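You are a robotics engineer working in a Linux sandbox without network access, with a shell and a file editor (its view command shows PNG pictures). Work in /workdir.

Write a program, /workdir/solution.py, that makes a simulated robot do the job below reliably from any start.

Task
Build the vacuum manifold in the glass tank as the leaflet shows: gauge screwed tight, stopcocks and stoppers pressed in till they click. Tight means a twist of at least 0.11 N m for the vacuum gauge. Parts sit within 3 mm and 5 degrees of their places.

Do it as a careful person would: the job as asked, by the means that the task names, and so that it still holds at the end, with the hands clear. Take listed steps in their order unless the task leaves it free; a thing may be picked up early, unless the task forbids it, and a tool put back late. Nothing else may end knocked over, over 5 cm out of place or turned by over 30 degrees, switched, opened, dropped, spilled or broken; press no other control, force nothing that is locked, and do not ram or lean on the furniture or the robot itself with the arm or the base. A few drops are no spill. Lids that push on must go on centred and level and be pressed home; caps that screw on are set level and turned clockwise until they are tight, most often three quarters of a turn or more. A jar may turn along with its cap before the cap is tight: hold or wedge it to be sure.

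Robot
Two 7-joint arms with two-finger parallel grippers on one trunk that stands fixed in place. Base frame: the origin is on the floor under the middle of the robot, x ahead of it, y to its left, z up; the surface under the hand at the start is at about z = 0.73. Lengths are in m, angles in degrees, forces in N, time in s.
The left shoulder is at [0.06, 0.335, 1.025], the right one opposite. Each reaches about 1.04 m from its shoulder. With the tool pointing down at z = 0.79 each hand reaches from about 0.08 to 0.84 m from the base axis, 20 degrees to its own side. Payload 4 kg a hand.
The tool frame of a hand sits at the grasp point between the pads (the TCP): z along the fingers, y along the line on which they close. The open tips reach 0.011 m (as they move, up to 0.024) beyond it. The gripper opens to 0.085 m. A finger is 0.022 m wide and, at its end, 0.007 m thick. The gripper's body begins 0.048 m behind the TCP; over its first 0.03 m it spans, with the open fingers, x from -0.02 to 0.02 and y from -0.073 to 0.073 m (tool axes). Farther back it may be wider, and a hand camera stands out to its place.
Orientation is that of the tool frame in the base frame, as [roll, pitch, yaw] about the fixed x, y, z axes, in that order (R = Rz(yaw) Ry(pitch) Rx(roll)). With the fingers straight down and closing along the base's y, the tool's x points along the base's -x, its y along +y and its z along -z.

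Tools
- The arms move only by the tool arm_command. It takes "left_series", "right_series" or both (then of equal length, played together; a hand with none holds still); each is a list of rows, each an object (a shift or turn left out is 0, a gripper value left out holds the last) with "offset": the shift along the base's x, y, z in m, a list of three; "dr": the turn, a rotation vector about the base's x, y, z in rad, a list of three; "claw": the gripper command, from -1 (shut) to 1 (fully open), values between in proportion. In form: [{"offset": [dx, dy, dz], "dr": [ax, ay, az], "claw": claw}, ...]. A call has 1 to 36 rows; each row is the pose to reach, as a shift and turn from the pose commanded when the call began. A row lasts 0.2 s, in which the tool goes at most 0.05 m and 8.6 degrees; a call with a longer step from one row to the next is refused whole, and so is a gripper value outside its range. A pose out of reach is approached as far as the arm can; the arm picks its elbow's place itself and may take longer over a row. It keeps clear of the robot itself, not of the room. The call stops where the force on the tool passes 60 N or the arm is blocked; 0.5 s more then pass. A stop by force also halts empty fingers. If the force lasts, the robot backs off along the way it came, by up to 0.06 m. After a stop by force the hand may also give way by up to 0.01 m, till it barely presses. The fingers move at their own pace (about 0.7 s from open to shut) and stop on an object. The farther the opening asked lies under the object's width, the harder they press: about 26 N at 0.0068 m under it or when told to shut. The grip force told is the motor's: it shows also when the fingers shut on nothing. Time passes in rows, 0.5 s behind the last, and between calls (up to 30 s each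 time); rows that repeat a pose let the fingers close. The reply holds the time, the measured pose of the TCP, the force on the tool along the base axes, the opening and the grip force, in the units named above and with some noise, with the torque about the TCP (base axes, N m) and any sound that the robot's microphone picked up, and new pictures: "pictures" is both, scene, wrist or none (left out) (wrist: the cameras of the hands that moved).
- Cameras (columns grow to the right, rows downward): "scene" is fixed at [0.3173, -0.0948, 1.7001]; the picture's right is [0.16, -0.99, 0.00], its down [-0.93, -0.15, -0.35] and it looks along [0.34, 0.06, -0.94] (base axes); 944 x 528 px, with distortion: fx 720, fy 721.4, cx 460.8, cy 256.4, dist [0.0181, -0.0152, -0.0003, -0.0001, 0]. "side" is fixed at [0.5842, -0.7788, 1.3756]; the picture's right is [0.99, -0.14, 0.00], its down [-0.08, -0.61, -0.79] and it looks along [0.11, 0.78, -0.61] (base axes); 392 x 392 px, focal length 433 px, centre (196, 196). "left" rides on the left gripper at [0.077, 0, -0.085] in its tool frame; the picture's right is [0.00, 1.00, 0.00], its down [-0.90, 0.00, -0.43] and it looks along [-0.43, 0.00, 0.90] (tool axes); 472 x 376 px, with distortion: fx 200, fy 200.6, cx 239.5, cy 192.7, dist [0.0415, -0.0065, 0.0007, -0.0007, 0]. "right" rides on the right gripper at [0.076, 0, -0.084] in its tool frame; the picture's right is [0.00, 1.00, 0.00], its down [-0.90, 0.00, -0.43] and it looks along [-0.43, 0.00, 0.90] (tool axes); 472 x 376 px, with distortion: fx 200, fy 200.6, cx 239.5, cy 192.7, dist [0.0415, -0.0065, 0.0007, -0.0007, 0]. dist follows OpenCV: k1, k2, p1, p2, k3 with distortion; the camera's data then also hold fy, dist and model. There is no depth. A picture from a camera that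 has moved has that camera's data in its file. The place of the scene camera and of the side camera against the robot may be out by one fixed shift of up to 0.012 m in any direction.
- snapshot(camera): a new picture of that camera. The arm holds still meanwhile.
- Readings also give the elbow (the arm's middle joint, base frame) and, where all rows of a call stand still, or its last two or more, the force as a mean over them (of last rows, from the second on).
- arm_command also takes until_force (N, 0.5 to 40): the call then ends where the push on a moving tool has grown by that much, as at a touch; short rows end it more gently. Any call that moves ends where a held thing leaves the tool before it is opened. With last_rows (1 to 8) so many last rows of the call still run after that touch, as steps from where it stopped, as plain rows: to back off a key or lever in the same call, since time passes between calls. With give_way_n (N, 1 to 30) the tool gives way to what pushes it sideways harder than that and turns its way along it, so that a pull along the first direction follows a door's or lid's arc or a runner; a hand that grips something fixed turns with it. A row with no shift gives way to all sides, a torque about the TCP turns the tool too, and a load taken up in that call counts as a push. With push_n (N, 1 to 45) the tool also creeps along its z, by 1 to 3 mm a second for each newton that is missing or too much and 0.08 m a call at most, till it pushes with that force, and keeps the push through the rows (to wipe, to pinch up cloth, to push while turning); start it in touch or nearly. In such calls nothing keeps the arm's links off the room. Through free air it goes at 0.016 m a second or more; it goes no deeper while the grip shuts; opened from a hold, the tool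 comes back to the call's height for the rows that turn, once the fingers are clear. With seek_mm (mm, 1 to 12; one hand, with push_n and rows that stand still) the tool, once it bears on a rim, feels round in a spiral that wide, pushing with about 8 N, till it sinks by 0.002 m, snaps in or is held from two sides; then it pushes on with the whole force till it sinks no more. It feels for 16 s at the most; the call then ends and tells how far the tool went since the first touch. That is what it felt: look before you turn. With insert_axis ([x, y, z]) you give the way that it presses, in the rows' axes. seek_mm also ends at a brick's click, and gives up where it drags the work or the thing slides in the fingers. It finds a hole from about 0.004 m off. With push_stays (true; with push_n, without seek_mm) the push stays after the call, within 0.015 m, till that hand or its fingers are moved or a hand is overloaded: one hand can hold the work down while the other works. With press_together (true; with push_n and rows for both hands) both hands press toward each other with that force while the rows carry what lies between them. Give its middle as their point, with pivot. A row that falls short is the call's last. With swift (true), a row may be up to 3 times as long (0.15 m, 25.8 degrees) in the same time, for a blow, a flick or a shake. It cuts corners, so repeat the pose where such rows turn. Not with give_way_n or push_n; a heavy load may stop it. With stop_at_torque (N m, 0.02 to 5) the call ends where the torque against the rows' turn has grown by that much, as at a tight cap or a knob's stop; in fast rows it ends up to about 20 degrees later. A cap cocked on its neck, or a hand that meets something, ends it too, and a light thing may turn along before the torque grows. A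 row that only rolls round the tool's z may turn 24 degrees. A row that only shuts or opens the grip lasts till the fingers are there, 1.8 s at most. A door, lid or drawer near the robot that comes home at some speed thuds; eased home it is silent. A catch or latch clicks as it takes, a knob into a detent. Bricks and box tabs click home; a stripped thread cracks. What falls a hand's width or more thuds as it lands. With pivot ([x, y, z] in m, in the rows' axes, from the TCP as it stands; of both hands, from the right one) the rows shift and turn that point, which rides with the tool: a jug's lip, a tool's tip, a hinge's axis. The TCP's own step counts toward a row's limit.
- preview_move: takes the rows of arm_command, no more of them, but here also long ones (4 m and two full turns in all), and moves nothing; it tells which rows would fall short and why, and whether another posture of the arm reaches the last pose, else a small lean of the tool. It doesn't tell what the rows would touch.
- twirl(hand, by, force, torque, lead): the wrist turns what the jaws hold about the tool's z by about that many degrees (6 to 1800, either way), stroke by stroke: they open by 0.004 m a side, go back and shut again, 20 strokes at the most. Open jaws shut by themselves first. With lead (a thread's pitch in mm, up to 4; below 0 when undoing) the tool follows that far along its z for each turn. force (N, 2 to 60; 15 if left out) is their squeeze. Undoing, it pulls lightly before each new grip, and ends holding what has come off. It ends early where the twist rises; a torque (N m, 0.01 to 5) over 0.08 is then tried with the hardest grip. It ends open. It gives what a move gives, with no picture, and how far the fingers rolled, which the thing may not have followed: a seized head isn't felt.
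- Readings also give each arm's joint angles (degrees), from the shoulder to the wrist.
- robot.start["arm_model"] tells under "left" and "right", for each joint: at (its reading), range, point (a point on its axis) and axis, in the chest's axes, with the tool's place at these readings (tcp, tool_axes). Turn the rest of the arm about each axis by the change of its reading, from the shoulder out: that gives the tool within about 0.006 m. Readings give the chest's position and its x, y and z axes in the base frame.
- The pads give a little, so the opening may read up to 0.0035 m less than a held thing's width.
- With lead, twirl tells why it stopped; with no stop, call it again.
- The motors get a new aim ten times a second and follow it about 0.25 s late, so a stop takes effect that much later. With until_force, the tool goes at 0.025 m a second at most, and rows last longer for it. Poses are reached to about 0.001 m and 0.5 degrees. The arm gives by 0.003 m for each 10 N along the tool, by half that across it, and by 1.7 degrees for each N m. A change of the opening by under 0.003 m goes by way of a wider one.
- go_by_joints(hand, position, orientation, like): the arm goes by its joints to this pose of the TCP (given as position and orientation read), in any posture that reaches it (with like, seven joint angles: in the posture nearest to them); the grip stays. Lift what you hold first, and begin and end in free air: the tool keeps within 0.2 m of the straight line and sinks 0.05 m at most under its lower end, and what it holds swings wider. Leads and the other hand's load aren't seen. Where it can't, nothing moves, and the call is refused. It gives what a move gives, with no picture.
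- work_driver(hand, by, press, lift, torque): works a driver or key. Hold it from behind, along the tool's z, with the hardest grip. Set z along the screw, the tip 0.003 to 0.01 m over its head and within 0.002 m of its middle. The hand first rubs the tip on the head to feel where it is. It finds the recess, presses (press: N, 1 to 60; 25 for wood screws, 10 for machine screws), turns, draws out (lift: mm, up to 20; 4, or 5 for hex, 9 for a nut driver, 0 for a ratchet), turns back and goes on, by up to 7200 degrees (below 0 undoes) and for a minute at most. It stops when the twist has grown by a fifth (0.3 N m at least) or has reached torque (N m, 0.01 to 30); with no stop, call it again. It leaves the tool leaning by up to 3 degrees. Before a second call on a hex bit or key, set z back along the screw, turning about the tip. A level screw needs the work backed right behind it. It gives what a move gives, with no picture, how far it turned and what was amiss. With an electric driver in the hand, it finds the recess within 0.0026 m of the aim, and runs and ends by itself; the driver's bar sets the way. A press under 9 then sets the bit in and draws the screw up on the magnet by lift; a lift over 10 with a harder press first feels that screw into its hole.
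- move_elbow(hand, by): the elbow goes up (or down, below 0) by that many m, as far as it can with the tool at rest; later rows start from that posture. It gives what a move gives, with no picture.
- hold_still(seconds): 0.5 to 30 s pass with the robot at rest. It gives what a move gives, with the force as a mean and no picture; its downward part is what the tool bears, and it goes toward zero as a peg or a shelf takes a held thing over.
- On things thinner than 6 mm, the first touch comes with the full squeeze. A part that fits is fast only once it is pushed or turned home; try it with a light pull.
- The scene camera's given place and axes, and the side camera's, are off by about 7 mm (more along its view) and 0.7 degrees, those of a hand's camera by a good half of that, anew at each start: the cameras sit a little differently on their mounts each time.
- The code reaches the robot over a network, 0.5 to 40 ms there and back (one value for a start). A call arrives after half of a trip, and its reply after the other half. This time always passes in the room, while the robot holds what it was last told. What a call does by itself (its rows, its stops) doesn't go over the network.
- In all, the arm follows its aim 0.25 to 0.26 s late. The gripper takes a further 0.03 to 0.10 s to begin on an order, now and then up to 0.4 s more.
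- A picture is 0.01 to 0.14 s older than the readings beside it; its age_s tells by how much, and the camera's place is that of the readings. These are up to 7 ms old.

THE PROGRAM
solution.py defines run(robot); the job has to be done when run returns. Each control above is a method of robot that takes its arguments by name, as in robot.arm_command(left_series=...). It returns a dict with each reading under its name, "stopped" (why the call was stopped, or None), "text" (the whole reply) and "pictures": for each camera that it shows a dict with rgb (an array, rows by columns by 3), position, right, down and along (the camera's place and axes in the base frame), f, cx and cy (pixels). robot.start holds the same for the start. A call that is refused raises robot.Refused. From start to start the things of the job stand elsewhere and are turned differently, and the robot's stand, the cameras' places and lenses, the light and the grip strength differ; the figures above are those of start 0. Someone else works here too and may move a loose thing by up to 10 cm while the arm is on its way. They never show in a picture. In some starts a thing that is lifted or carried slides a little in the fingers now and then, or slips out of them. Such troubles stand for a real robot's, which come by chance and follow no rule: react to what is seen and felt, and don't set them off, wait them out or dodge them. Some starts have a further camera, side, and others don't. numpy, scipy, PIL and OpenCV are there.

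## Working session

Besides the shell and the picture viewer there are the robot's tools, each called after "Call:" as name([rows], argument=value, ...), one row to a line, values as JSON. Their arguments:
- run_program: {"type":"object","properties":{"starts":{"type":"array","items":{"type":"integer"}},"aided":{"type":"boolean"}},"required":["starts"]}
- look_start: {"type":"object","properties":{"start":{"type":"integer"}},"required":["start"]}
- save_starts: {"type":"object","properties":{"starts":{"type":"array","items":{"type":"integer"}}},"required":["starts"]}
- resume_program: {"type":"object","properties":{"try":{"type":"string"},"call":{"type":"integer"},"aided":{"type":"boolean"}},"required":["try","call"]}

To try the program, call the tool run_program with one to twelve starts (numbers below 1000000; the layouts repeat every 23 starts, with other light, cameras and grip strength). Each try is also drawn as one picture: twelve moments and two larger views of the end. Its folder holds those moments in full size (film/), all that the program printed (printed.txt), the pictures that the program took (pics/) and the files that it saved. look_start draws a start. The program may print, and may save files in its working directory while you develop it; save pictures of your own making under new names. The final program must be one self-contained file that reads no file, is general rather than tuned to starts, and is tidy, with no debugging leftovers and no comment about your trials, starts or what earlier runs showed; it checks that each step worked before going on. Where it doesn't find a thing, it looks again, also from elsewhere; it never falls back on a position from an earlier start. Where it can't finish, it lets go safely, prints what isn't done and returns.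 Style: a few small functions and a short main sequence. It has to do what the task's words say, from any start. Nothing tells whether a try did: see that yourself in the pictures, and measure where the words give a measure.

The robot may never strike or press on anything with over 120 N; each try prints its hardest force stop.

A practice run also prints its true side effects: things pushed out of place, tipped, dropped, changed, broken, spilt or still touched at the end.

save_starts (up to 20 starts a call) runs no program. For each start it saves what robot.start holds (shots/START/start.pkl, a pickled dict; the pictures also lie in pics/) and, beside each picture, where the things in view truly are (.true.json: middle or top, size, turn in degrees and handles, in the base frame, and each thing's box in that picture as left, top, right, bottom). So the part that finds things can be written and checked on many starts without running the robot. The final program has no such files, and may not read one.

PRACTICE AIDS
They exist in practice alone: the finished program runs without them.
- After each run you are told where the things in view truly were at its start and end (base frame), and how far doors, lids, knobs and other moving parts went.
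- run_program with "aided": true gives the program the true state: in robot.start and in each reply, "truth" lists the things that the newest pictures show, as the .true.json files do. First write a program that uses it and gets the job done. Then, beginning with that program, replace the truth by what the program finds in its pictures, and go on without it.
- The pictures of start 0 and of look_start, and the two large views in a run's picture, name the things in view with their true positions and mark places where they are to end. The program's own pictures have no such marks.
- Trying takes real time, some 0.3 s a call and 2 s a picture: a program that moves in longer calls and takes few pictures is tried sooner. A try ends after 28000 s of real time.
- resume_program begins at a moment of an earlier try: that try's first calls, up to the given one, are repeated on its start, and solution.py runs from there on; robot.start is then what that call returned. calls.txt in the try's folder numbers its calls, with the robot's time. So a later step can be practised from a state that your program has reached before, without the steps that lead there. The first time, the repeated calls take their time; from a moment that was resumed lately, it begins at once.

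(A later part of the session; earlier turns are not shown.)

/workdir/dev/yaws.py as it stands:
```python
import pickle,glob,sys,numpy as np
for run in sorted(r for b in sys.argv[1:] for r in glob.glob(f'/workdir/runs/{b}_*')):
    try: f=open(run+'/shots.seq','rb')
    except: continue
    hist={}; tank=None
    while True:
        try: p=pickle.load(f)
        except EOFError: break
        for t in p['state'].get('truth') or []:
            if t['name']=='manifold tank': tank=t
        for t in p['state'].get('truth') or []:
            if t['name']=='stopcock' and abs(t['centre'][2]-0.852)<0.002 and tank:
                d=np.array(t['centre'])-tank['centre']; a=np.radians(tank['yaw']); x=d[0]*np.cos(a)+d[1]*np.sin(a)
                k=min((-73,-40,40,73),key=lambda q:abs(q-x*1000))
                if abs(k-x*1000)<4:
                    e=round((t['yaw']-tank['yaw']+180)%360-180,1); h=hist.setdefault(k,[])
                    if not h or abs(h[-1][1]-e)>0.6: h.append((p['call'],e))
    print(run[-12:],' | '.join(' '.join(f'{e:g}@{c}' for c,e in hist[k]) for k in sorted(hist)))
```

Call:
run_program(starts=[186,187,188,189,190,191,192,193,194,195], aided=true)

```text
start 186: the program ran to its end; ended at 1008 s after 620 calls; force stops 0; side effects: none; picture: runs/057_start186/film.png
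truly, at the start (base frame, m): manifold tank middle [0.654, 0.044, 0.778], turned -86.0 degrees; collecting rack middle [0.489, 0.234, 0.77], turned -90.0 degrees; tank gasket middle [0.534, 0.022, 0.735], turned -99.0 degrees; manifold cover middle [0.52, -0.195, 0.739], turned -90.0 degrees; collecting tube middle [0.645, 0.301, 0.771], turned -87.0 degrees; orange cartridge middle [0.859, 0.316, 0.765], turned 148.0 degrees; collecting tube middle [0.647, 0.265, 0.771], turned -87.0 degrees; green cartridge middle [0.794, 0.318, 0.765], turned 107.0 degrees; collecting tube middle [0.649, 0.23, 0.771], turned -87.0 degrees; purple cartridge middle [0.553, 0.25, 0.765], turned 173.0 degrees; collecting tube middle [0.65, 0.194, 0.771], turned -87.0 degrees; yellow cartridge middle [0.588, 0.303, 0.765], turned -115.0 degrees; vacuum gauge middle [0.604, -0.313, 0.75], turned -97.0 degrees; stopcock middle [0.765, -0.311, 0.746], turned 65.0 degrees; cartridge stopper middle [0.549, 0.159, 0.739], turned -149.0 degrees; stopcock middle [0.817, -0.212, 0.746], turned 176.0 degrees
truly, at the end (base frame, m): manifold tank middle [0.654, 0.044, 0.778], turned -86.0 degrees; collecting rack middle [0.654, 0.044, 0.782], turned 94.0 degrees; tank gasket middle [0.654, 0.044, 0.825], turned -86.0 degrees; manifold cover middle [0.654, 0.043, 0.835], turned -86.0 degrees; orange cartridge middle [0.649, 0.116, 0.893], turned 91.0 degrees; collecting tube middle [0.657, 0.003, 0.783], turned -176.0 degrees; green cartridge middle [0.652, 0.083, 0.893], turned 36.0 degrees; collecting tube middle [0.659, -0.029, 0.783], turned 94.0 degrees; purple cartridge middle [0.656, 0.003, 0.893], turned -63.0 degrees; collecting tube middle [0.649, 0.117, 0.783], turned -86.0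 degrees; yellow cartridge middle [0.659, -0.03, 0.893], turned -50.0 degrees; vacuum gauge middle [0.654, 0.043, 0.856], turned -4.0 degrees; stopcock middle [0.654, 0.003, 0.852], turned -87.0 degrees; cartridge stopper middle [0.649, 0.116, 0.931], turned -175.0 degrees; stopcock middle [0.656, -0.03, 0.852], turned -86.0 degrees; cartridge stopper middle [0.656, 0.003, 0.931], turned -63.0 degrees
real 1000

start 187: the program ran to its end; ended at 1050 s after 651 calls; force stops 0; side effects: none; picture: runs/057_start187/film.png
truly, at the start (base frame, m): manifold tank middle [0.662, 0.069, 0.778], turned -52.0 degrees; collecting rack middle [0.403, 0.112, 0.77], turned 82.0 degrees; tank gasket middle [0.566, -0.011, 0.735], turned -39.0 degrees; manifold cover middle [0.718, -0.194, 0.739], turned -45.0 degrees; collecting tube middle [0.462, 0.245, 0.771], turned -46.0 degrees; orange cartridge middle [0.529, 0.337, 0.765], turned 175.0 degrees; collecting tube middle [0.487, 0.219, 0.771], turned -46.0 degrees; green cartridge middle [0.46, 0.326, 0.765], turned -144.0 degrees; collecting tube middle [0.512, 0.193, 0.771], turned -46.0 degrees; purple cartridge middle [0.595, 0.39, 0.765], turned 104.0 degrees; collecting tube middle [0.537, 0.167, 0.771], turned -46.0 degrees; yellow cartridge middle [0.669, 0.19, 0.765], turned 122.0 degrees; vacuum gauge middle [0.816, -0.183, 0.75], turned -136.0 degrees; stopcock middle [0.855, 0.02, 0.746], turned -153.0 degrees; cartridge stopper middle [0.542, -0.14, 0.739], turned 7.0 degrees; stopcock middle [0.51, -0.087, 0.746], turned -155.0 degrees
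truly, at the end (base frame, m): manifold tank middle [0.662, 0.069, 0.778], turned -52.0 degrees; collecting rack middle [0.662, 0.069, 0.782], turned -53.0 degrees; tank gasket middle [0.663, 0.068, 0.825], turned -53.0 degrees; manifold cover middle [0.663, 0.068, 0.835], turned -53.0 degrees; collecting tube middle [0.686, 0.037, 0.783], turned -142.0 degrees; orange cartridge middle [0.619, 0.127, 0.893], turned -73.0 degrees; collecting tube middle [0.638, 0.101, 0.783], turned -144.0 degrees; green cartridge middle [0.639, 0.1, 0.893], turned -123.0 degrees; collecting tube middle [0.618, 0.128, 0.783], turned -53.0 degrees; purple cartridge middle [0.687, 0.036, 0.893], turned 172.0 degrees; collecting tube middle [0.705, 0.011, 0.783], turned -53.0 degrees; yellow cartridge middle [0.707, 0.01, 0.893], turned 158.0 degrees; vacuum gauge middle [0.663, 0.068, 0.856], turned -113.0 degrees; stopcock middle [0.705, 0.008, 0.852], turned -52.0 degrees; cartridge stopper middle [0.619, 0.127, 0.931], turned 164.0 degrees; stopcock middle [0.637, 0.098, 0.852], turned -53.0 degrees
real 1008

start 188: the program ran to its end; ended at 1621 s after 1060 calls; force stops 0; side effects: none; picture: runs/057_start188/film.png
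truly, at the start (base frame, m): manifold tank middle [0.703, 0.084, 0.778], turned -91.0 degrees; collecting rack middle [0.559, 0.297, 0.77], turned -78.0 degrees; tank gasket middle [0.558, 0.093, 0.735], turned -94.0 degrees; manifold cover middle [0.57, -0.145, 0.739], turned -90.0 degrees; collecting tube middle [0.729, 0.352, 0.771], turned -99.0 degrees; orange cartridge middle [0.927, 0.335, 0.765], turned 146.0 degrees; collecting tube middle [0.723, 0.317, 0.771], turned -99.0 degrees; green cartridge middle [0.472, 0.308, 0.765], turned 40.0 degrees; collecting tube middle [0.718, 0.281, 0.771], turned -99.0 degrees; purple cartridge middle [0.629, 0.324, 0.765], turned -61.0 degrees; collecting tube middle [0.712, 0.246, 0.771], turned -99.0 degrees; yellow cartridge middle [0.623, 0.119, 0.765], turned -99.0 degrees; vacuum gauge middle [0.639, -0.141, 0.746], turned -80.0 degrees; stopcock middle [0.794, -0.004, 0.746], turned -46.0 degrees; cartridge stopper middle [0.617, 0.039, 0.739], turned 43.0 degrees; stopcock middle [0.513, -0.221, 0.746], turned 28.0 degrees
truly, at the end (base frame, m): manifold tank middle [0.701, 0.084, 0.778], turned -88.0 degrees; collecting rack middle [0.703, 0.082, 0.782], turned -88.0 degrees; tank gasket middle [0.701, 0.084, 0.825], turned 93.0 degrees; manifold cover middle [0.57, -0.145, 0.739], turned -90.0 degrees; collecting tube middle [0.705, 0.009, 0.783], turned 114.0 degrees; orange cartridge middle [0.927, 0.335, 0.765], turned 146.0 degrees; collecting tube middle [0.704, 0.043, 0.783], turned -42.0 degrees; green cartridge middle [0.472, 0.308, 0.765], turned 40.0 degrees; collecting tube middle [0.701, 0.123, 0.784], turned -178.0 degrees; purple cartridge middle [0.629, 0.324, 0.765], turned -61.0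 degrees; collecting tube middle [0.7, 0.155, 0.784], turned 94.0 degrees; yellow cartridge middle [0.623, 0.119, 0.765], turned -99.0 degrees; vacuum gauge middle [0.639, -0.141, 0.746], turned -80.0 degrees; stopcock middle [0.799, 0.047, 0.746], turned -21.0 degrees; cartridge stopper middle [0.617, 0.039, 0.739], turned 43.0 degrees; stopcock middle [0.513, -0.221, 0.746], turned 28.0 degrees
Not finished: no gasket was found. Not done: gasket, cover, gauge, stopcock, stopcock, stopcock, stopcock, orange, green, purple, yellow, stopper, stopper, stopper, stopper
real 1350

start 189: the program ran to its end; ended at 1383 s after 873 calls; force stops 0; side effects: none; picture: runs/057_start189/film.png
truly, at the start (base frame, m): manifold tank middle [0.705, 0.027, 0.778], turned -90.0 degrees; collecting rack middle [0.563, 0.248, 0.77], turned 75.0 degrees; tank gasket middle [0.554, 0.025, 0.735], turned -94.0 degrees; manifold cover middle [0.584, -0.183, 0.739], turned -90.0 degrees; collecting tube middle [0.723, 0.284, 0.771], turned -91.0 degrees; orange cartridge middle [0.644, 0.293, 0.765], turned 46.0 degrees; collecting tube middle [0.723, 0.248, 0.771], turned -91.0 degrees; green cartridge middle [0.809, 0.113, 0.765], turned 28.0 degrees; collecting tube middle [0.722, 0.212, 0.771], turned -91.0 degrees; purple cartridge middle [0.8, -0.062, 0.765], turned -9.0 degrees; collecting tube middle [0.722, 0.176, 0.771], turned -91.0 degrees; yellow cartridge middle [0.796, 0.362, 0.738], turned -5.0 degrees; vacuum gauge middle [0.605, -0.016, 0.75], turned 41.0 degrees; stopcock middle [0.69, -0.177, 0.753], turned -179.0 degrees; cartridge stopper middle [0.797, 0.047, 0.739], turned 137.0 degrees; stopcock middle [0.867, -0.245, 0.746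], turned 57.0 degrees
truly, at the end (base frame, m): manifold tank middle [0.705, 0.027, 0.778], turned -90.0 degrees; collecting rack middle [0.704, 0.027, 0.782], turned -90.0 degrees; tank gasket middle [0.705, 0.028, 0.825], turned -90.0 degrees; manifold cover middle [0.704, 0.028, 0.835], turned -90.0 degrees; collecting tube middle [0.704, 0.1, 0.783], turned 91.0 degrees; orange cartridge middle [0.704, 0.101, 0.893], turned -171.0 degrees; collecting tube middle [0.703, 0.067, 0.783], turned -31.0 degrees; green cartridge middle [0.704, 0.068, 0.893], turned -47.0 degrees; collecting tube middle [0.704, -0.013, 0.783], turned -44.0 degrees; purple cartridge middle [0.705, -0.012, 0.893], turned 6.0 degrees; collecting tube middle [0.704, -0.046, 0.783], turned -99.0 degrees; yellow cartridge middle [0.705, -0.045, 0.893], turned -36.0 degrees; vacuum gauge middle [0.704, 0.028, 0.856], turned 42.0 degrees; stopcock middle [0.702, -0.012, 0.852], turned -89.0 degrees; cartridge stopper middle [0.791, -0.023, 0.739], turned 135.0 degrees; stopcock middle [0.702, -0.045, 0.852], turned -89.0 degrees
Not finished: there is no way to take the stopper to its place. Not done: stopper
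real 1301

start 190: the program ran to its end; ended at 915 s after 555 calls; force stops 0; side effects: none; picture: runs/057_start190/film.png
truly, at the start (base frame, m): manifold tank middle [0.655, 0.027, 0.778], turned -90.0 degrees; collecting rack middle [0.513, 0.238, 0.77], turned 176.0 degrees; tank gasket middle [0.482, 0.08, 0.735], turned -108.0 degrees; manifold cover middle [0.473, -0.267, 0.739], turned 104.0 degrees; collecting tube middle [0.654, 0.312, 0.771], turned -92.0 degrees; orange cartridge middle [0.766, 0.202, 0.765], turned -5.0 degrees; collecting tube middle [0.653, 0.276, 0.771], turned -92.0 degrees; green cartridge middle [0.549, 0.333, 0.765], turned -126.0 degrees; collecting tube middle [0.652, 0.24, 0.771], turned -92.0 degrees; purple cartridge middle [0.761, 0.126, 0.765], turned -153.0 degrees; collecting tube middle [0.65, 0.204, 0.771], turned -92.0 degrees; yellow cartridge middle [0.754, -0.038, 0.765], turned -92.0 degrees; vacuum gauge middle [0.75, -0.138, 0.75], turned 75.0 degrees; stopcock middle [0.572, -0.059, 0.746], turned -8.0 degrees; cartridge stopper middle [0.487, -0.132, 0.739], turned 58.0 degrees; stopcock middle [0.647, -0.285, 0.746], turned -26.0 degrees
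truly, at the end (base frame, m): manifold tank middle [0.655, 0.027, 0.778], turned -90.0 degrees; collecting rack middle [0.657, 0.027, 0.782], turned -90.0 degrees; tank gasket middle [0.655, 0.028, 0.825], turned 90.0 degrees; manifold cover middle [0.655, 0.028, 0.835], turned -91.0 degrees; collecting tube middle [0.657, 0.067, 0.783], turned 1.0 degrees; orange cartridge middle [0.656, 0.101, 0.893], turned -51.0 degrees; collecting tube middle [0.657, -0.013, 0.783], turned 179.0 degrees; green cartridge middle [0.656, 0.068, 0.893], turned -96.0 degrees; collecting tube middle [0.657, -0.046, 0.783], turned 89.0 degrees; purple cartridge middle [0.654, -0.012, 0.893], turned -168.0 degrees; collecting tube middle [0.657, 0.1, 0.783], turned -90.0 degrees; yellow cartridge middle [0.654, -0.045, 0.893], turned -32.0 degrees; vacuum gauge middle [0.655, 0.028, 0.856], turned 88.0 degrees; stopcock middle [0.653, 0.068, 0.852], turned -91.0 degrees; cartridge stopper middle [0.656, 0.101, 0.931], turned 27.0 degrees; stopcock middle [0.652, -0.012, 0.852], turned -91.0 degrees
real 908

start 191: the program ran to its end; ended at 1590 s after 1085 calls; force stops 0; side effects: none; picture: runs/057_start191/film.png
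truly, at the start (base frame, m): manifold tank middle [0.695, 0.036, 0.778], turned 97.0 degrees; collecting rack middle [0.538, 0.23, 0.77], turned -94.0 degrees; tank gasket middle [0.52, 0.027, 0.735], turned -90.0 degrees; manifold cover middle [0.52, -0.195, 0.739], turned -90.0 degrees; collecting tube middle [0.669, 0.299, 0.771], turned -89.0 degrees; orange cartridge middle [0.598, 0.267, 0.765], turned -76.0 degrees; collecting tube middle [0.67, 0.263, 0.771], turned -89.0 degrees; green cartridge middle [0.594, 0.319, 0.765], turned 53.0 degrees; collecting tube middle [0.67, 0.227, 0.771], turned -89.0 degrees; purple cartridge middle [0.604, 0.156, 0.765], turned -3.0 degrees; collecting tube middle [0.671, 0.191, 0.771], turned -89.0 degrees; yellow cartridge middle [0.439, 0.16, 0.765], turned -6.0 degrees; vacuum gauge middle [0.578, 0.002, 0.749], turned 90.0 degrees; stopcock middle [0.583, -0.21, 0.746], turned 21.0 degrees; cartridge stopper middle [0.516, -0.088, 0.739], turned -179.0 degrees; stopcock middle [0.45, 0.008, 0.746], turned -127.0 degrees
truly, at the end (base frame, m): manifold tank middle [0.695, 0.036, 0.778], turned 97.0 degrees; collecting rack middle [0.697, 0.037, 0.782], turned 97.0 degrees; tank gasket middle [0.695, 0.035, 0.825], turned -83.0 degrees; manifold cover middle [0.695, 0.035, 0.835], turned -84.0 degrees; collecting tube middle [0.691, 0.077, 0.783], turned 7.0 degrees; orange cartridge middle [0.703, -0.037, 0.893], turned -151.0 degrees; collecting tube middle [0.701, -0.003, 0.783], turned -173.0 degrees; green cartridge middle [0.699, -0.005, 0.893], turned 134.0 degrees; collecting tube middle [0.688, 0.109, 0.783], turned -82.0 degrees; purple cartridge middle [0.691, 0.074, 0.893], turned 47.0 degrees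; collecting tube middle [0.705, -0.036, 0.783], turned -83.0 degrees; yellow cartridge middle [0.688, 0.107, 0.893], turned 91.0 degrees; vacuum gauge middle [0.695, 0.035, 0.856], turned 63.0 degrees; stopcock middle [0.706, -0.037, 0.852], turned 96.0 degrees; cartridge stopper middle [0.688, 0.107, 0.931], turned -27.0 degrees; stopcock middle [0.694, 0.075, 0.852], turned 94.0 degrees
real 1446

start 192: the program ran to its end; ended at 971 s after 600 calls; force stops 0; side effects: none; picture: runs/057_start192/film.png
truly, at the start (base frame, m): manifold tank middle [0.646, 0.043, 0.778], turned -89.0 degrees; collecting rack middle [0.527, 0.328, 0.77], turned 3.0 degrees; tank gasket middle [0.533, 0.026, 0.735], turned -87.0 degrees; manifold cover middle [0.508, -0.268, 0.739], turned 80.0 degrees; collecting tube middle [0.661, 0.298, 0.771], turned -91.0 degrees; orange cartridge middle [0.58, 0.23, 0.765], turned 157.0 degrees; collecting tube middle [0.661, 0.262, 0.771], turned -91.0 degrees; green cartridge middle [0.585, 0.273, 0.765], turned 85.0 degrees; collecting tube middle [0.66, 0.226, 0.771], turned -91.0 degrees; purple cartridge middle [0.877, 0.322, 0.765], turned 168.0 degrees; collecting tube middle [0.66, 0.19, 0.771], turned -91.0 degrees; yellow cartridge middle [0.71, 0.358, 0.765], turned -109.0 degrees; vacuum gauge middle [0.704, -0.164, 0.75], turned -70.0 degrees; stopcock middle [0.453, 0.077, 0.746], turned 34.0 degrees; cartridge stopper middle [0.471, -0.006, 0.739], turned 68.0 degrees; stopcock middle [0.454, -0.098, 0.746], turned -57.0 degrees
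truly, at the end (base frame, m): manifold tank middle [0.646, 0.043, 0.778], turned -89.0 degrees; collecting rack middle [0.647, 0.042, 0.782], turned -89.0 degrees; tank gasket middle [0.646, 0.044, 0.825], turned -90.0 degrees; manifold cover middle [0.646, 0.044, 0.835], turned -90.0 degrees; collecting tube middle [0.648, 0.003, 0.783], turned -179.0 degrees; orange cartridge middle [0.646, 0.117, 0.893], turned -144.0 degrees; collecting tube middle [0.647, 0.082, 0.783], turned 1.0 degrees; green cartridge middle [0.646, 0.084, 0.893], turned 129.0 degrees; collecting tube middle [0.649, -0.031, 0.783], turned 91.0 degrees; purple cartridge middle [0.646, 0.004, 0.893], turned 78.0 degrees; collecting tube middle [0.647, 0.115, 0.783], turned -89.0 degrees; yellow cartridge middle [0.646, -0.029, 0.893], turned 131.0 degrees; vacuum gauge middle [0.646, 0.044, 0.856], turned 5.0 degrees; stopcock middle [0.643, 0.117, 0.852], turned -91.0 degrees; cartridge stopper middle [0.646, 0.117, 0.931], turned 144.0 degrees; stopcock middle [0.643, 0.084, 0.852], turned -91.0 degrees
real 966

start 193: the program ran to its end; ended at 938 s after 594 calls; force stops 0; side effects: none; picture: runs/057_start193/film.png
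truly, at the start (base frame, m): manifold tank middle [0.662, 0.027, 0.778], turned 70.0 degrees; collecting rack middle [0.486, 0.251, 0.77], turned -81.0 degrees; tank gasket middle [0.532, 0.042, 0.735], turned -90.0 degrees; manifold cover middle [0.52, -0.195, 0.739], turned -90.0 degrees; collecting tube middle [0.652, 0.306, 0.771], turned -90.0 degrees; orange cartridge middle [0.866, 0.323, 0.765], turned 76.0 degrees; collecting tube middle [0.652, 0.27, 0.771], turned -90.0 degrees; green cartridge middle [0.759, 0.199, 0.765], turned 73.0 degrees; collecting tube middle [0.652, 0.234, 0.771], turned -90.0 degrees; purple cartridge middle [0.577, 0.314, 0.765], turned -161.0 degrees; collecting tube middle [0.652, 0.198, 0.771], turned -90.0 degrees; yellow cartridge middle [0.758, 0.285, 0.765], turned -47.0 degrees; vacuum gauge middle [0.448, -0.059, 0.75], turned 85.0 degrees; stopcock middle [0.592, -0.126, 0.746], turned 52.0 degrees; cartridge stopper middle [0.533, 0.069, 0.739], turned 159.0 degrees; stopcock middle [0.46, -0.159, 0.746], turned -49.0 degrees
truly, at the end (base frame, m): manifold tank middle [0.662, 0.027, 0.778], turned 70.0 degrees; collecting rack middle [0.661, 0.027, 0.782], turned -110.0 degrees; tank gasket middle [0.663, 0.028, 0.825], turned -111.0 degrees; manifold cover middle [0.663, 0.027, 0.835], turned 70.0 degrees; collecting tube middle [0.687, 0.095, 0.783], turned -111.0 degrees; orange cartridge middle [0.638, -0.041, 0.893], turned 26.0 degrees; collecting tube middle [0.648, -0.01, 0.783], turned 176.0 degrees; green cartridge middle [0.649, -0.01, 0.893], turned -8.0 degrees; collecting tube middle [0.675, 0.064, 0.783], turned 175.0 degrees; purple cartridge middle [0.677, 0.065, 0.893], turned -46.0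 degrees; collecting tube middle [0.637, -0.042, 0.783], turned -110.0 degrees; yellow cartridge middle [0.689, 0.096, 0.893], turned -143.0 degrees; vacuum gauge middle [0.663, 0.027, 0.856], turned 160.0 degrees; stopcock middle [0.68, 0.064, 0.852], turned 70.0 degrees; cartridge stopper middle [0.649, -0.01, 0.931], turned -161.0 degrees; stopcock middle [0.652, -0.011, 0.852], turned 70.0 degrees
real 970

start 194: the program ran to its end; ended at 1017 s after 633 calls; force stops 0; side effects: none; picture: runs/057_start194/film.png
truly, at the start (base frame, m): manifold tank middle [0.621, 0.089, 0.778], turned 87.0 degrees; collecting rack middle [0.519, 0.336, 0.77], turned -167.0 degrees; tank gasket middle [0.522, 0.073, 0.735], turned -91.0 degrees; manifold cover middle [0.52, -0.145, 0.739], turned -90.0 degrees; collecting tube middle [0.657, 0.367, 0.771], turned -93.0 degrees; orange cartridge middle [0.5, 0.244, 0.765], turned 98.0 degrees; collecting tube middle [0.656, 0.331, 0.771], turned -93.0 degrees; green cartridge middle [0.752, 0.067, 0.765], turned -131.0 degrees; collecting tube middle [0.654, 0.295, 0.771], turned -93.0 degrees; purple cartridge middle [0.734, 0.185, 0.765], turned -158.0 degrees; collecting tube middle [0.652, 0.259, 0.771], turned -93.0 degrees; yellow cartridge middle [0.817, 0.34, 0.765], turned -101.0 degrees; vacuum gauge middle [0.721, 0.128, 0.75], turned -133.0 degrees; stopcock middle [0.452, -0.02, 0.746], turned -161.0 degrees; cartridge stopper middle [0.453, -0.116, 0.739], turned -110.0 degrees; stopcock middle [0.583, -0.097, 0.746], turned 157.0 degrees
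truly, at the end (base frame, m): manifold tank middle [0.621, 0.089, 0.778], turned 87.0 degrees; collecting rack middle [0.622, 0.088, 0.782], turned -92.0 degrees; tank gasket middle [0.621, 0.089, 0.825], turned -93.0 degrees; manifold cover middle [0.621, 0.089, 0.835], turned -93.0 degrees; collecting tube middle [0.623, 0.128, 0.783], turned -20.0 degrees; orange cartridge middle [0.617, 0.016, 0.893], turned -175.0 degrees; collecting tube middle [0.625, 0.161, 0.783], turned -93.0 degrees; green cartridge middle [0.619, 0.048, 0.893], turned 151.0 degrees; collecting tube middle [0.62, 0.048, 0.783], turned -5.0 degrees; purple cartridge middle [0.623, 0.128, 0.893], turned -70.0 degrees; collecting tube middle [0.618, 0.015, 0.783], turned -93.0 degrees; yellow cartridge middle [0.624, 0.161, 0.893], turned -179.0 degrees; vacuum gauge middle [0.621, 0.089, 0.856], turned -152.0 degrees; stopcock middle [0.62, 0.016, 0.852], turned 86.0 degrees; cartridge stopper middle [0.617, 0.016, 0.931], turned 83.0 degrees; stopcock middle [0.621, 0.049, 0.852], turned 85.0 degrees
real 991

start 195: the program ran to its end; ended at 1407 s after 925 calls; force stops 0; side effects: none; picture: runs/057_start195/film.png
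truly, at the start (base frame, m): manifold tank middle [0.655, 0.027, 0.778], turned -90.0 degrees; collecting rack middle [0.498, 0.255, 0.77], turned 70.0 degrees; tank gasket middle [0.52, 0.027, 0.735], turned -90.0 degrees; manifold cover middle [0.506, -0.186, 0.739], turned -90.0 degrees; collecting tube middle [0.64, 0.322, 0.771], turned -88.0 degrees; orange cartridge middle [0.762, 0.303, 0.765], turned -59.0 degrees; collecting tube middle [0.641, 0.286, 0.771], turned -88.0 degrees; green cartridge middle [0.604, 0.166, 0.765], turned -79.0 degrees; collecting tube middle [0.642, 0.25, 0.771], turned -88.0 degrees; purple cartridge middle [0.75, 0.026, 0.765], turned 18.0 degrees; collecting tube middle [0.643, 0.214, 0.771], turned -88.0 degrees; yellow cartridge middle [0.58, 0.108, 0.765], turned 53.0 degrees; vacuum gauge middle [0.75, -0.058, 0.75], turned -75.0 degrees; stopcock middle [0.438, -0.08, 0.746], turned -52.0 degrees; cartridge stopper middle [0.755, 0.102, 0.739], turned -151.0 degrees; stopcock middle [0.571, -0.21, 0.746], turned -27.0 degrees
truly, at the end (base frame, m): manifold tank middle [0.655, 0.027, 0.778], turned -90.0 degrees; collecting rack middle [0.655, 0.028, 0.782], turned -91.0 degrees; tank gasket middle [0.655, 0.028, 0.825], turned 90.0 degrees; manifold cover middle [0.655, 0.028, 0.835], turned 90.0 degrees; collecting tube middle [0.655, -0.011, 0.783], turned 14.0 degrees; orange cartridge middle [0.654, 0.101, 0.893], turned -60.0 degrees; collecting tube middle [0.655, 0.068, 0.783], turned -2.0 degrees; green cartridge middle [0.654, 0.068, 0.893], turned -95.0 degrees; collecting tube middle [0.656, 0.101, 0.783], turned -90.0 degrees; purple cartridge middle [0.655, -0.012, 0.893], turned -57.0 degrees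; collecting tube middle [0.654, -0.045, 0.783], turned 90.0 degrees; yellow cartridge middle [0.655, -0.045, 0.893], turned -37.0 degrees; vacuum gauge middle [0.655, 0.028, 0.856], turned -45.0 degrees; stopcock middle [0.652, 0.101, 0.852], turned -90.0 degrees; cartridge stopper middle [0.654, 0.101, 0.931], turned -91.0 degrees; stopcock middle [0.652, -0.012, 0.852], turned -89.0 degrees
real 1273
```

```bash
cd /workdir && cp dev/tidy_056.py solution.py; for r in runs/057_*; do echo "== $r"; grep -hE "TROUBLE|overturn|   cover " $r/log.txt | cut -c1-150 | uniq | head -12; done; python3 dev/yaws.py 057
```

```text
== runs/057_start186
== runs/057_start187
== runs/057_start188
[220 381] TROUBLE the fingers did not shut on the gasket as they should
[332 540] TROUBLE no gasket was found
[435 688] TROUBLE no gasket was found
[541 847] TROUBLE no gasket was found
[637 974] TROUBLE no gasket was found
[743 1131] TROUBLE no gasket was found
[848 1294] TROUBLE no gasket was found
[956 1469] TROUBLE no gasket was found
[1058 1610] TROUBLE no gasket was found
== runs/057_start189
[90 178] TROUBLE the stopper was not where it had been
[102 190] TROUBLE there is no way to move the stopper aside
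[112 211] TROUBLE there is no way to move the stopper aside
[124 225] TROUBLE there is no way to move the stopper aside
[738 1170] TROUBLE there is no way to take the stopper to its place
[754 1195] TROUBLE there is no way to take the stopper to its place
[770 1222] TROUBLE there is no way to take the stopper to its place
[788 1248] TROUBLE there is no way to take the stopper to its place
[806 1278] TROUBLE there is no way to take the stopper to its place
[824 1304] TROUBLE there is no way to take the stopper to its place
[842 1331] TROUBLE there is no way to take the stopper to its place
[857 1353] TROUBLE there is no way to take the stopper to its place
== runs/057_start190
== runs/057_start191
[552 892] TROUBLE the orange did not go in
[599 948] TROUBLE the orange did not go in
[622 980]    cover 0.79 [-0.4 -0.9  0. ] [ 0.   0.  -0.8] T[-0.1  0.2  0. ] tilt 0 dyaw -0.1
[637 997]    cover 0.58 [ 0.1 -0.3  0. ] [ 0.   0.  -0.8] T[ 0.  -0.1  0. ] tilt 0 dyaw -0.1
[689 1065] TROUBLE the orange did not go in
[735 1119] TROUBLE the orange did not go in
[746 1134] TROUBLE the orange did not go in
[827 1232] TROUBLE the orange did not go in
[877 1293] TROUBLE the orange did not go in
[900 1327]    cover 0.77 [-0.3 -0.7  0. ] [ 0.   0.  -0.7] T[-0.2  0.   0. ] tilt 0 dyaw -0.2
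== runs/057_start192
== runs/057_start193
[212 350] TROUBLE the tank was not where it had been
[228 373]    cover 0.82 [-0.  -0.4  0. ] [ 0.   0.  -0.3] T[0.8 0.4 0. ] tilt 0 dyaw -0.1
[238 387]    cover 0.69 [-0.1  0.4  0. ] [ 0.   0.  -0.5] T[0.4 0.8 0. ] tilt 0 dyaw -0.1
== runs/057_start194
== runs/057_start195
[407 681] TROUBLE the stopcock slipped in the fingers
[530 856] TROUBLE the stopcock did not go in
[588 927] TROUBLE the stopcock did not go in
057_start186 -1@398 | 1@417 0@429
057_start187 -1@370 | 0@462
057_start188 
057_start189 1@523 | 1@570
057_start190 -1@315 | -1@339
057_start191 -1@412 | -3@457
057_start192 -2@337 | -3@362 -2@385
057_start193 0@351 | 0@374
057_start194 -1@337 | -2@364
057_start195 -1@345 0@696 | 0@396 1@746
```

```bash
cd /workdir; cmp solution.py dev/tidy_056.py && echo same; ls; wc -l src/*
```

```text
same
__pycache__
dev
final_candidate.py
pics
runs
shots
solution.py
src
src_051
src_054
src_056
start0
    94 src/a_head.py
   285 src/b_model.py
   202 src/c_view.py
   295 src/d_find.py
    94 src/e_room.py
   215 src/f_arm.py
   258 src/g_look.py
   258 src/h_plan.py
   286 src/i_act.py
   293 src/j_job.py
  2280 total
```

```bash
cd /workdir; cat src/j_job.py; ls runs | tail -15
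```

```text
# ---------------------------------------------------------------- the job

PATIENCE = 3300


def leaflet_seats(tank):
    """The seats of all parts, in the leaflet's order."""
    rack = Seat('rack', tank, frame(Z * 12), 84)
    tubes = [Seat('tube', rack, frame((x, 0, 4)), 42, 11) for x in sorted(PORTS, key=abs, reverse=True)]
    gasket = Seat('gasket', tank, frame(Z * 90), 6, 6)
    cover = Seat('cover', gasket, frame(Z * 6), 5)
    stopcocks = [Seat('stopcock', cover, frame((x, 0, 9)), 9) for x in PORTS]
    cartridges = [Seat(colour, cover, frame((x, 0, 32)), 10) for colour, x in zip(CARTRIDGES, PORTS)]
    stoppers = [Seat('stopper', below, frame(Z * 63), 7) for below in cartridges]
    return [rack, *tubes, gasket, cover, Seat('gauge', cover, frame(Z * 13), 5), *stopcocks, *cartridges, *stoppers]


def feasible(bench, thing, move):
    arm, start = move.arm, thing.pose @ move.grasp
    end, relief = shifted(move.seat.goal, Z * move.seat.drop) @ move.spin @ move.grasp, bench.relief(arm)
    bench.park(*[other for other in bench.arms if other is not arm])
    return arm.manages(np.r_[arm.route(start, relief), arm.route(end, relief, start)])


def best_move(bench, things, seat, later=(), direct=True):
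    """One of the things and the first move that takes it toward the seat, or to a rest if direct is false."""
    planners = [Planner(bench, thing, later) for thing in things]
    for detours in (0, 1, 2, 3)[not direct:1 + 3 * things[0].shape.small]:
        options = [(planner.thing, move) for planner in planners for move in
                   itertools.islice(planner.moves(seat, detours, direct) if detours < 3 else planner.pinches(), 5)]
        for thing, move in sorted(options, key=lambda option: option[1].cost):
            if (move.cost < 12 + 12 * detours or detours > 1 or not thing.shape.small) and feasible(bench, thing, move):
                log('MOVE', thing.kind, thing.middle, round(tilt(thing.pose)), move.arm.hand + 'PINCH%d' % move.width * (detours == 3), round(move.cost, 1), 'lean', round(180 - tilt(move.grasp)), 'open', move.opening, move.release, 'to', 'seat' if move.seat is seat else (move.seat.base and move.seat.base.kind, move.seat.goal[:3, 3], round(tilt(move.seat.goal))))
                return thing, move
    return things[0], None


def telling_points(shape):
    """Sets of points to look at, one after the other, to tell how a fitted part sits."""
    lever = shape.skin[shape.colours == 'red'][::2] * [1, 1.1, 1]
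    return [lever, ring(12, 3) * 12 + Z * 19] if len(lever) else [shape.edges[::6, 0] + Z]


def verify(bench, seats, views):
    """The parts in these seats as they are seen. One that does not show there is looked for elsewhere."""
    def amiss(seat):
        return not (seen[seat].score > 0.35 and norm(gap(seat.goal, seen[seat].pose)[0]) < 3)

    seen = {seat: bench.refit(seat.thing, views) for seat in seats}
    for seat in seats:
        for points in telling_points(seat.thing.shape):
            if amiss(seat) or not seen[seat].exact:
                views = bench.look_over(apply(seat.thing.pose, points), 1.5, 170, views=views)
                seen[seat] = bench.refit(seat.thing, views)
        log('   placed', seat.kind, round(seen[seat].score, 2), seen[seat].exact, *gap(seat.goal, seen[seat].pose), tdiff(seen[seat]))
        if amiss(seat) and seen[seat].score < 0.45:
            part = seat.thing
            if seen[seat].score < 0.2:
                seat.vacate()
            bench.look_for([part])
            if seat.thing:
                print(f'Not sure: a {seat.kind} does not show clearly in its place, nor anywhere else.')
        elif not seen[seat].exact:
            print('Not sure: the lever of a stopcock does not show clearly.')
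    return list(seen.values())


def regrip(bench, move, askew):
    """A move that grips a fitted part anew and turns it by this angle, or as much of it as one grip can do."""
    part, goal = move.seat.thing, move.seat.goal
    onward = Seat(part.kind, None, turned(goal, Z * (np.clip(askew, -40, 40) - askew), goal[:3, 3]))
    for other in itertools.islice(Planner(bench, part).moves(onward, 0), 12 * (part.kind == 'stopcock')):
        if other.arm is move.arm and feasible(bench, part, other):
            return other
    return move._replace(grasp=move.spin @ move.grasp, opening=move.release, seat=onward) if abs(askew) < 30 else None


def make_sure(bench, move, clicks):
    """See that the part just fitted sits right and that nothing has popped out; else press or turn it again."""
    arm, seat = move.arm, move.seat
    for allowed in (2, 2.5, 2.5, 3, 3, 3.5, 3.5, 4, 4.5):
        seen = verify(bench, [seat], [arm.view()])[0] if seat.thing else None
        if not seat.thing:
            return
        askew = gap(seen.pose, seat.goal)[1][2] * (seat.kind == 'stopcock')
        if abs(askew) < (allowed if seen.exact else 20) and arm.clicks >= clicks:
            return
        seat.thing.pose = seen.pose
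        again = regrip(bench, move, askew)
        if not again:
            break
        reseat(bench, seat.thing, again, clicks)
    print(f'Not done: a {seat.kind} is not squarely clicked in.')


def carry(bench, thing, move):
    """Take the thing to the move's seat; if it will not go in, put it back."""
    arm, seat = move.arm, move.seat
    take(bench, thing, move)
    origin, clicks = Seat(thing.kind, None, thing.pose, sunk(thing, bench.things), final=False), arm.clicks
    arm.rise(origin.depth + 20)
    for attempt in range(4 if seat.base else 1):
        try:
            place(bench, move)
            break
        except Trouble as trouble:
            log('TROUBLE', trouble)
            if not arm.load:
                raise
            doubted = trouble.doubted or [bench.the('tank') if seat.final else seat.footing] * (attempt == 1)
            bench.look_for(doubted)
    else:
        bench.blocked.append(seat.goal[:3, 3])
        place(bench, move._replace(seat=origin, spin=frame(), release=move.opening))
        raise Trouble(f'the {thing.kind} did not go in', thing, *doubted)
    bench.confirmed.clear()
    if seat.final and seat.kind != 'tube':
        persist(bench, make_sure, move, clicks + (seat.kind in CLICKS), tries=4)
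    elif not seat.final:
        seen = bench.refit(thing, [arm.view()])
        if not (tilt(seat.goal) < 1 and seen.score > 0.5 and seen.exact):
            bench.inspect(thing)


def turn_over(bench, thing):
    """Lay a flat part that has fallen upside down right side up again."""
    for move, way in Planner(bench, thing).overturnings()[:16]:
        arm, start, above = move.arm, thing.pose @ move.grasp, shifted(way[0], Z * 25)
        bench.park(*[other for other in bench.arms if other is not arm])
        relief = bench.relief(arm)
        if arm.manages(np.r_[arm.route(start, relief), arm.route(shifted(above, Z * 75), relief, start), way]):
            log('MOVE overturn', thing.kind, arm.hand, round(move.cost, 1), 'lean', round(tilt(move.grasp)), move.seat.goal[:3, 3], bearing(move.seat.goal[:3, 0]))
            take(bench, thing, move)
            arm.rise(25)
            bench.travel(arm, above)
            arm.follow([shifted(way[0], -Z * 3)], 3, until_force=2)
            arm.load, thing.pose = None, move.seat.goal
            arm.follow(way[1:], 8, until_force=20)
            let_go(arm, move.release, 45)
            return bench.inspect(thing)
    raise Trouble(f'there is no way to turn the {thing.kind} over', thing)


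def set_aside(bench, thing, seats):
    """Move a small part to where it is in nobody's way and can be fetched in its turn."""
    seat = next(seat for seat in seats if seat.kind == thing.kind and not seat.thing)
    later = [Thing(s.kind, s.goal) for s in seats[:seats.index(seat)] if not s.thing]
    same = sorted((t for t in bench.loose() if t.kind == thing.kind), key=lambda t: norm(t.middle - thing.middle))
    thing, move = best_move(bench, same[:1], seat, later, False) if same else (thing, None)
    if not move:
        raise Trouble(f'there is no way to move the {thing.kind} aside', thing)
    carry(bench, thing, move)


def hemmed_in(bench, thing, seats):
    """Whether the part will be much harder to grip in its turn, with the manifold half built, than it is now."""
    last = max(i for i, seat in enumerate(seats) if seat.kind == thing.kind)
    earlier = [Thing(seat.kind, seat.goal) for seat in seats[:last]]
    gone = {t.kind for t in earlier} - {thing.kind}
    planner = Planner(bench, thing)
    then = Relief([t for t in planner.others if t.kind not in gone] + earlier, bench.wall)
    return np.min(planner.own + planner.table(thing.pose, then)) > np.clip(planner.pickups.min() + 2, 5.5, 20)


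def overhanging(bench, thing):
    """The small parts that reach over a large one."""
    inner = apply(thing.pose, thing.shape.skin - thing.shape.normals * 1.5)
    return [other for other in bench.loose() if other is not thing and other.shape.small and not thing.shape.small
            and norm(other.middle - thing.middle) < 130 and Relief([other], 0).depth(inner, 0) > 0]


def neighbours(bench, thing, within=70):
    """The small parts round a thing, the nearest first."""
    away = {other: KDTree(thing.skin).query(other.middle)[0] for other in bench.loose()
            if other is not thing and other.shape.small and other.kind != 'tube'}
    return sorted((other for other in away if away[other] < within), key=away.get)


def endangered(bench, thing, move):
    """The standing parts, easy to take away, that a thing may topple as it swings round in a slanting grip."""
    return [other for other in neighbours(bench, thing, 45) if move.width > GRIPS[thing.kind].width + 8
            and tilt(other.pose) < 1 and Planner(bench, other).pickups.min() < 8]


def advance(bench, seat, seats):
    """Make one move toward filling the seat."""
    things = [thing for thing in bench.loose() if thing.kind == seat.kind]
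    if not things:
        raise Trouble(f'no {seat.kind} was found')
    thing, obstacles = things[0], overhanging(bench, things[0])
    if not obstacles and thing.kind in FLAT and tilt(thing.pose) > 120:
        return turn_over(bench, thing)
    if not obstacles:
        thing, move = best_move(bench, things, seat)
        obstacles = endangered(bench, thing, move) if move else neighbours(bench, thing)
        if move and not obstacles:
            return carry(bench, thing, move)
    if not obstacles:
        raise Trouble(f'there is no way to take the {seat.kind} to its place', thing)
    set_aside(bench, obstacles[0], seats)


def fill(bench, seat, seats):
    if seat.kind == 'gauge':
        bench.look_for()
    for _ in range(8):
        if not seat.thing:
            advance(bench, seat, seats)
    if not seat.thing:
        raise Trouble(f'the {seat.kind} did not reach its place')
    if seat.kind == 'gauge' and not seat.done:
        screw_in(bench, seat.thing)
        seat.offset = shifted(seat.offset, -Z * THREAD)
        seat.thing.pose = seat.goal
    seat.done = True


def persist(bench, step, *arguments, tries=9):
    """Try a step till it works or PATIENCE seconds have passed, looking after each trouble for what may have moved."""
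    trouble = None
    for _ in range(tries):
        try:
            if trouble:
                bench.look_for(trouble.doubted)
            return step(bench, *arguments)
        except Trouble as error:
            trouble = error
            log('TROUBLE', trouble)
            free_hands(bench)
            if max(arm.time for arm in bench.arms) > PATIENCE:
                break
    raise trouble


def free_hands(bench):
    """Set down gently whatever a hand still holds."""
    for arm in bench.arms:
        with contextlib.suppress(Trouble):
            if arm.load and arm.load.seat:
                let_go(arm, arm.opening + 15, 45)
            elif arm.load:
                spot = next(Planner(bench, arm.load).free_spots(1), arm.load.middle)
                bench.travel(arm, shifted(arm.pose, spot - arm.load.middle + Z * 100))
                arm.unload()


def clear_the_way(bench, seats):
    """Set aside the small parts that the growing manifold would hem in, the easiest first."""
    parts = [thing for thing in bench.loose()
             if thing.shape.small and thing.kind != 'tube' and hemmed_in(bench, thing, seats)]
    for thing in sorted(parts, key=lambda part: Planner(bench, part).pickups.min()):
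        with contextlib.suppress(Trouble):
            persist(bench, set_aside, thing, seats, tries=4)
    bench.stirred = False


def last_look(bench, seats):
    tops = [seat for seat in seats if seat.kind == 'stopper' and seat.thing]
    verify(bench, tops, bench.look_over(np.concatenate([seat.thing.skin[::9] + Z for seat in tops]), 1, 200))


def assemble(bench, seats):
    """Fill the seats in their order, look over the finished manifold, and fit again what has come off."""
    for _ in range(3):
        for seat in seats:
            if bench.stirred:
                clear_the_way(bench, seats)
            if not (seat.thing and seat.done):
                persist(bench, fill, seat, seats)
        persist(bench, last_look, seats, tries=2)
        if all(seat.thing for seat in seats):
            return
    raise Trouble('a stopper did not stay in')


def run(robot):
    bench, seats = Bench(robot), []
    try:
        persist(bench, Bench.survey, tries=2)
        if not bench.the('tank'):
            raise Trouble('the tank was not found')
        seats = leaflet_seats(bench.the('tank'))
        assemble(bench, seats)
    except Exception as trouble:
        log(traceback.format_exc())
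        free_hands(bench)
        undone = [seat.kind for seat in seats if not (seat.thing and seat.done)]
        print(f'Not finished: {trouble}. Not done:', ', '.join(undone) or ('the last check' if seats else 'all'))
    for arm in bench.arms:
        with contextlib.suppress(Trouble):
            bench.park(arm)
056_start181
056_start182
056_start183
056_start184
056_start185
057_start186
057_start187
057_start188
057_start189
057_start190
057_start191
057_start192
057_start193
057_start194
057_start195
```

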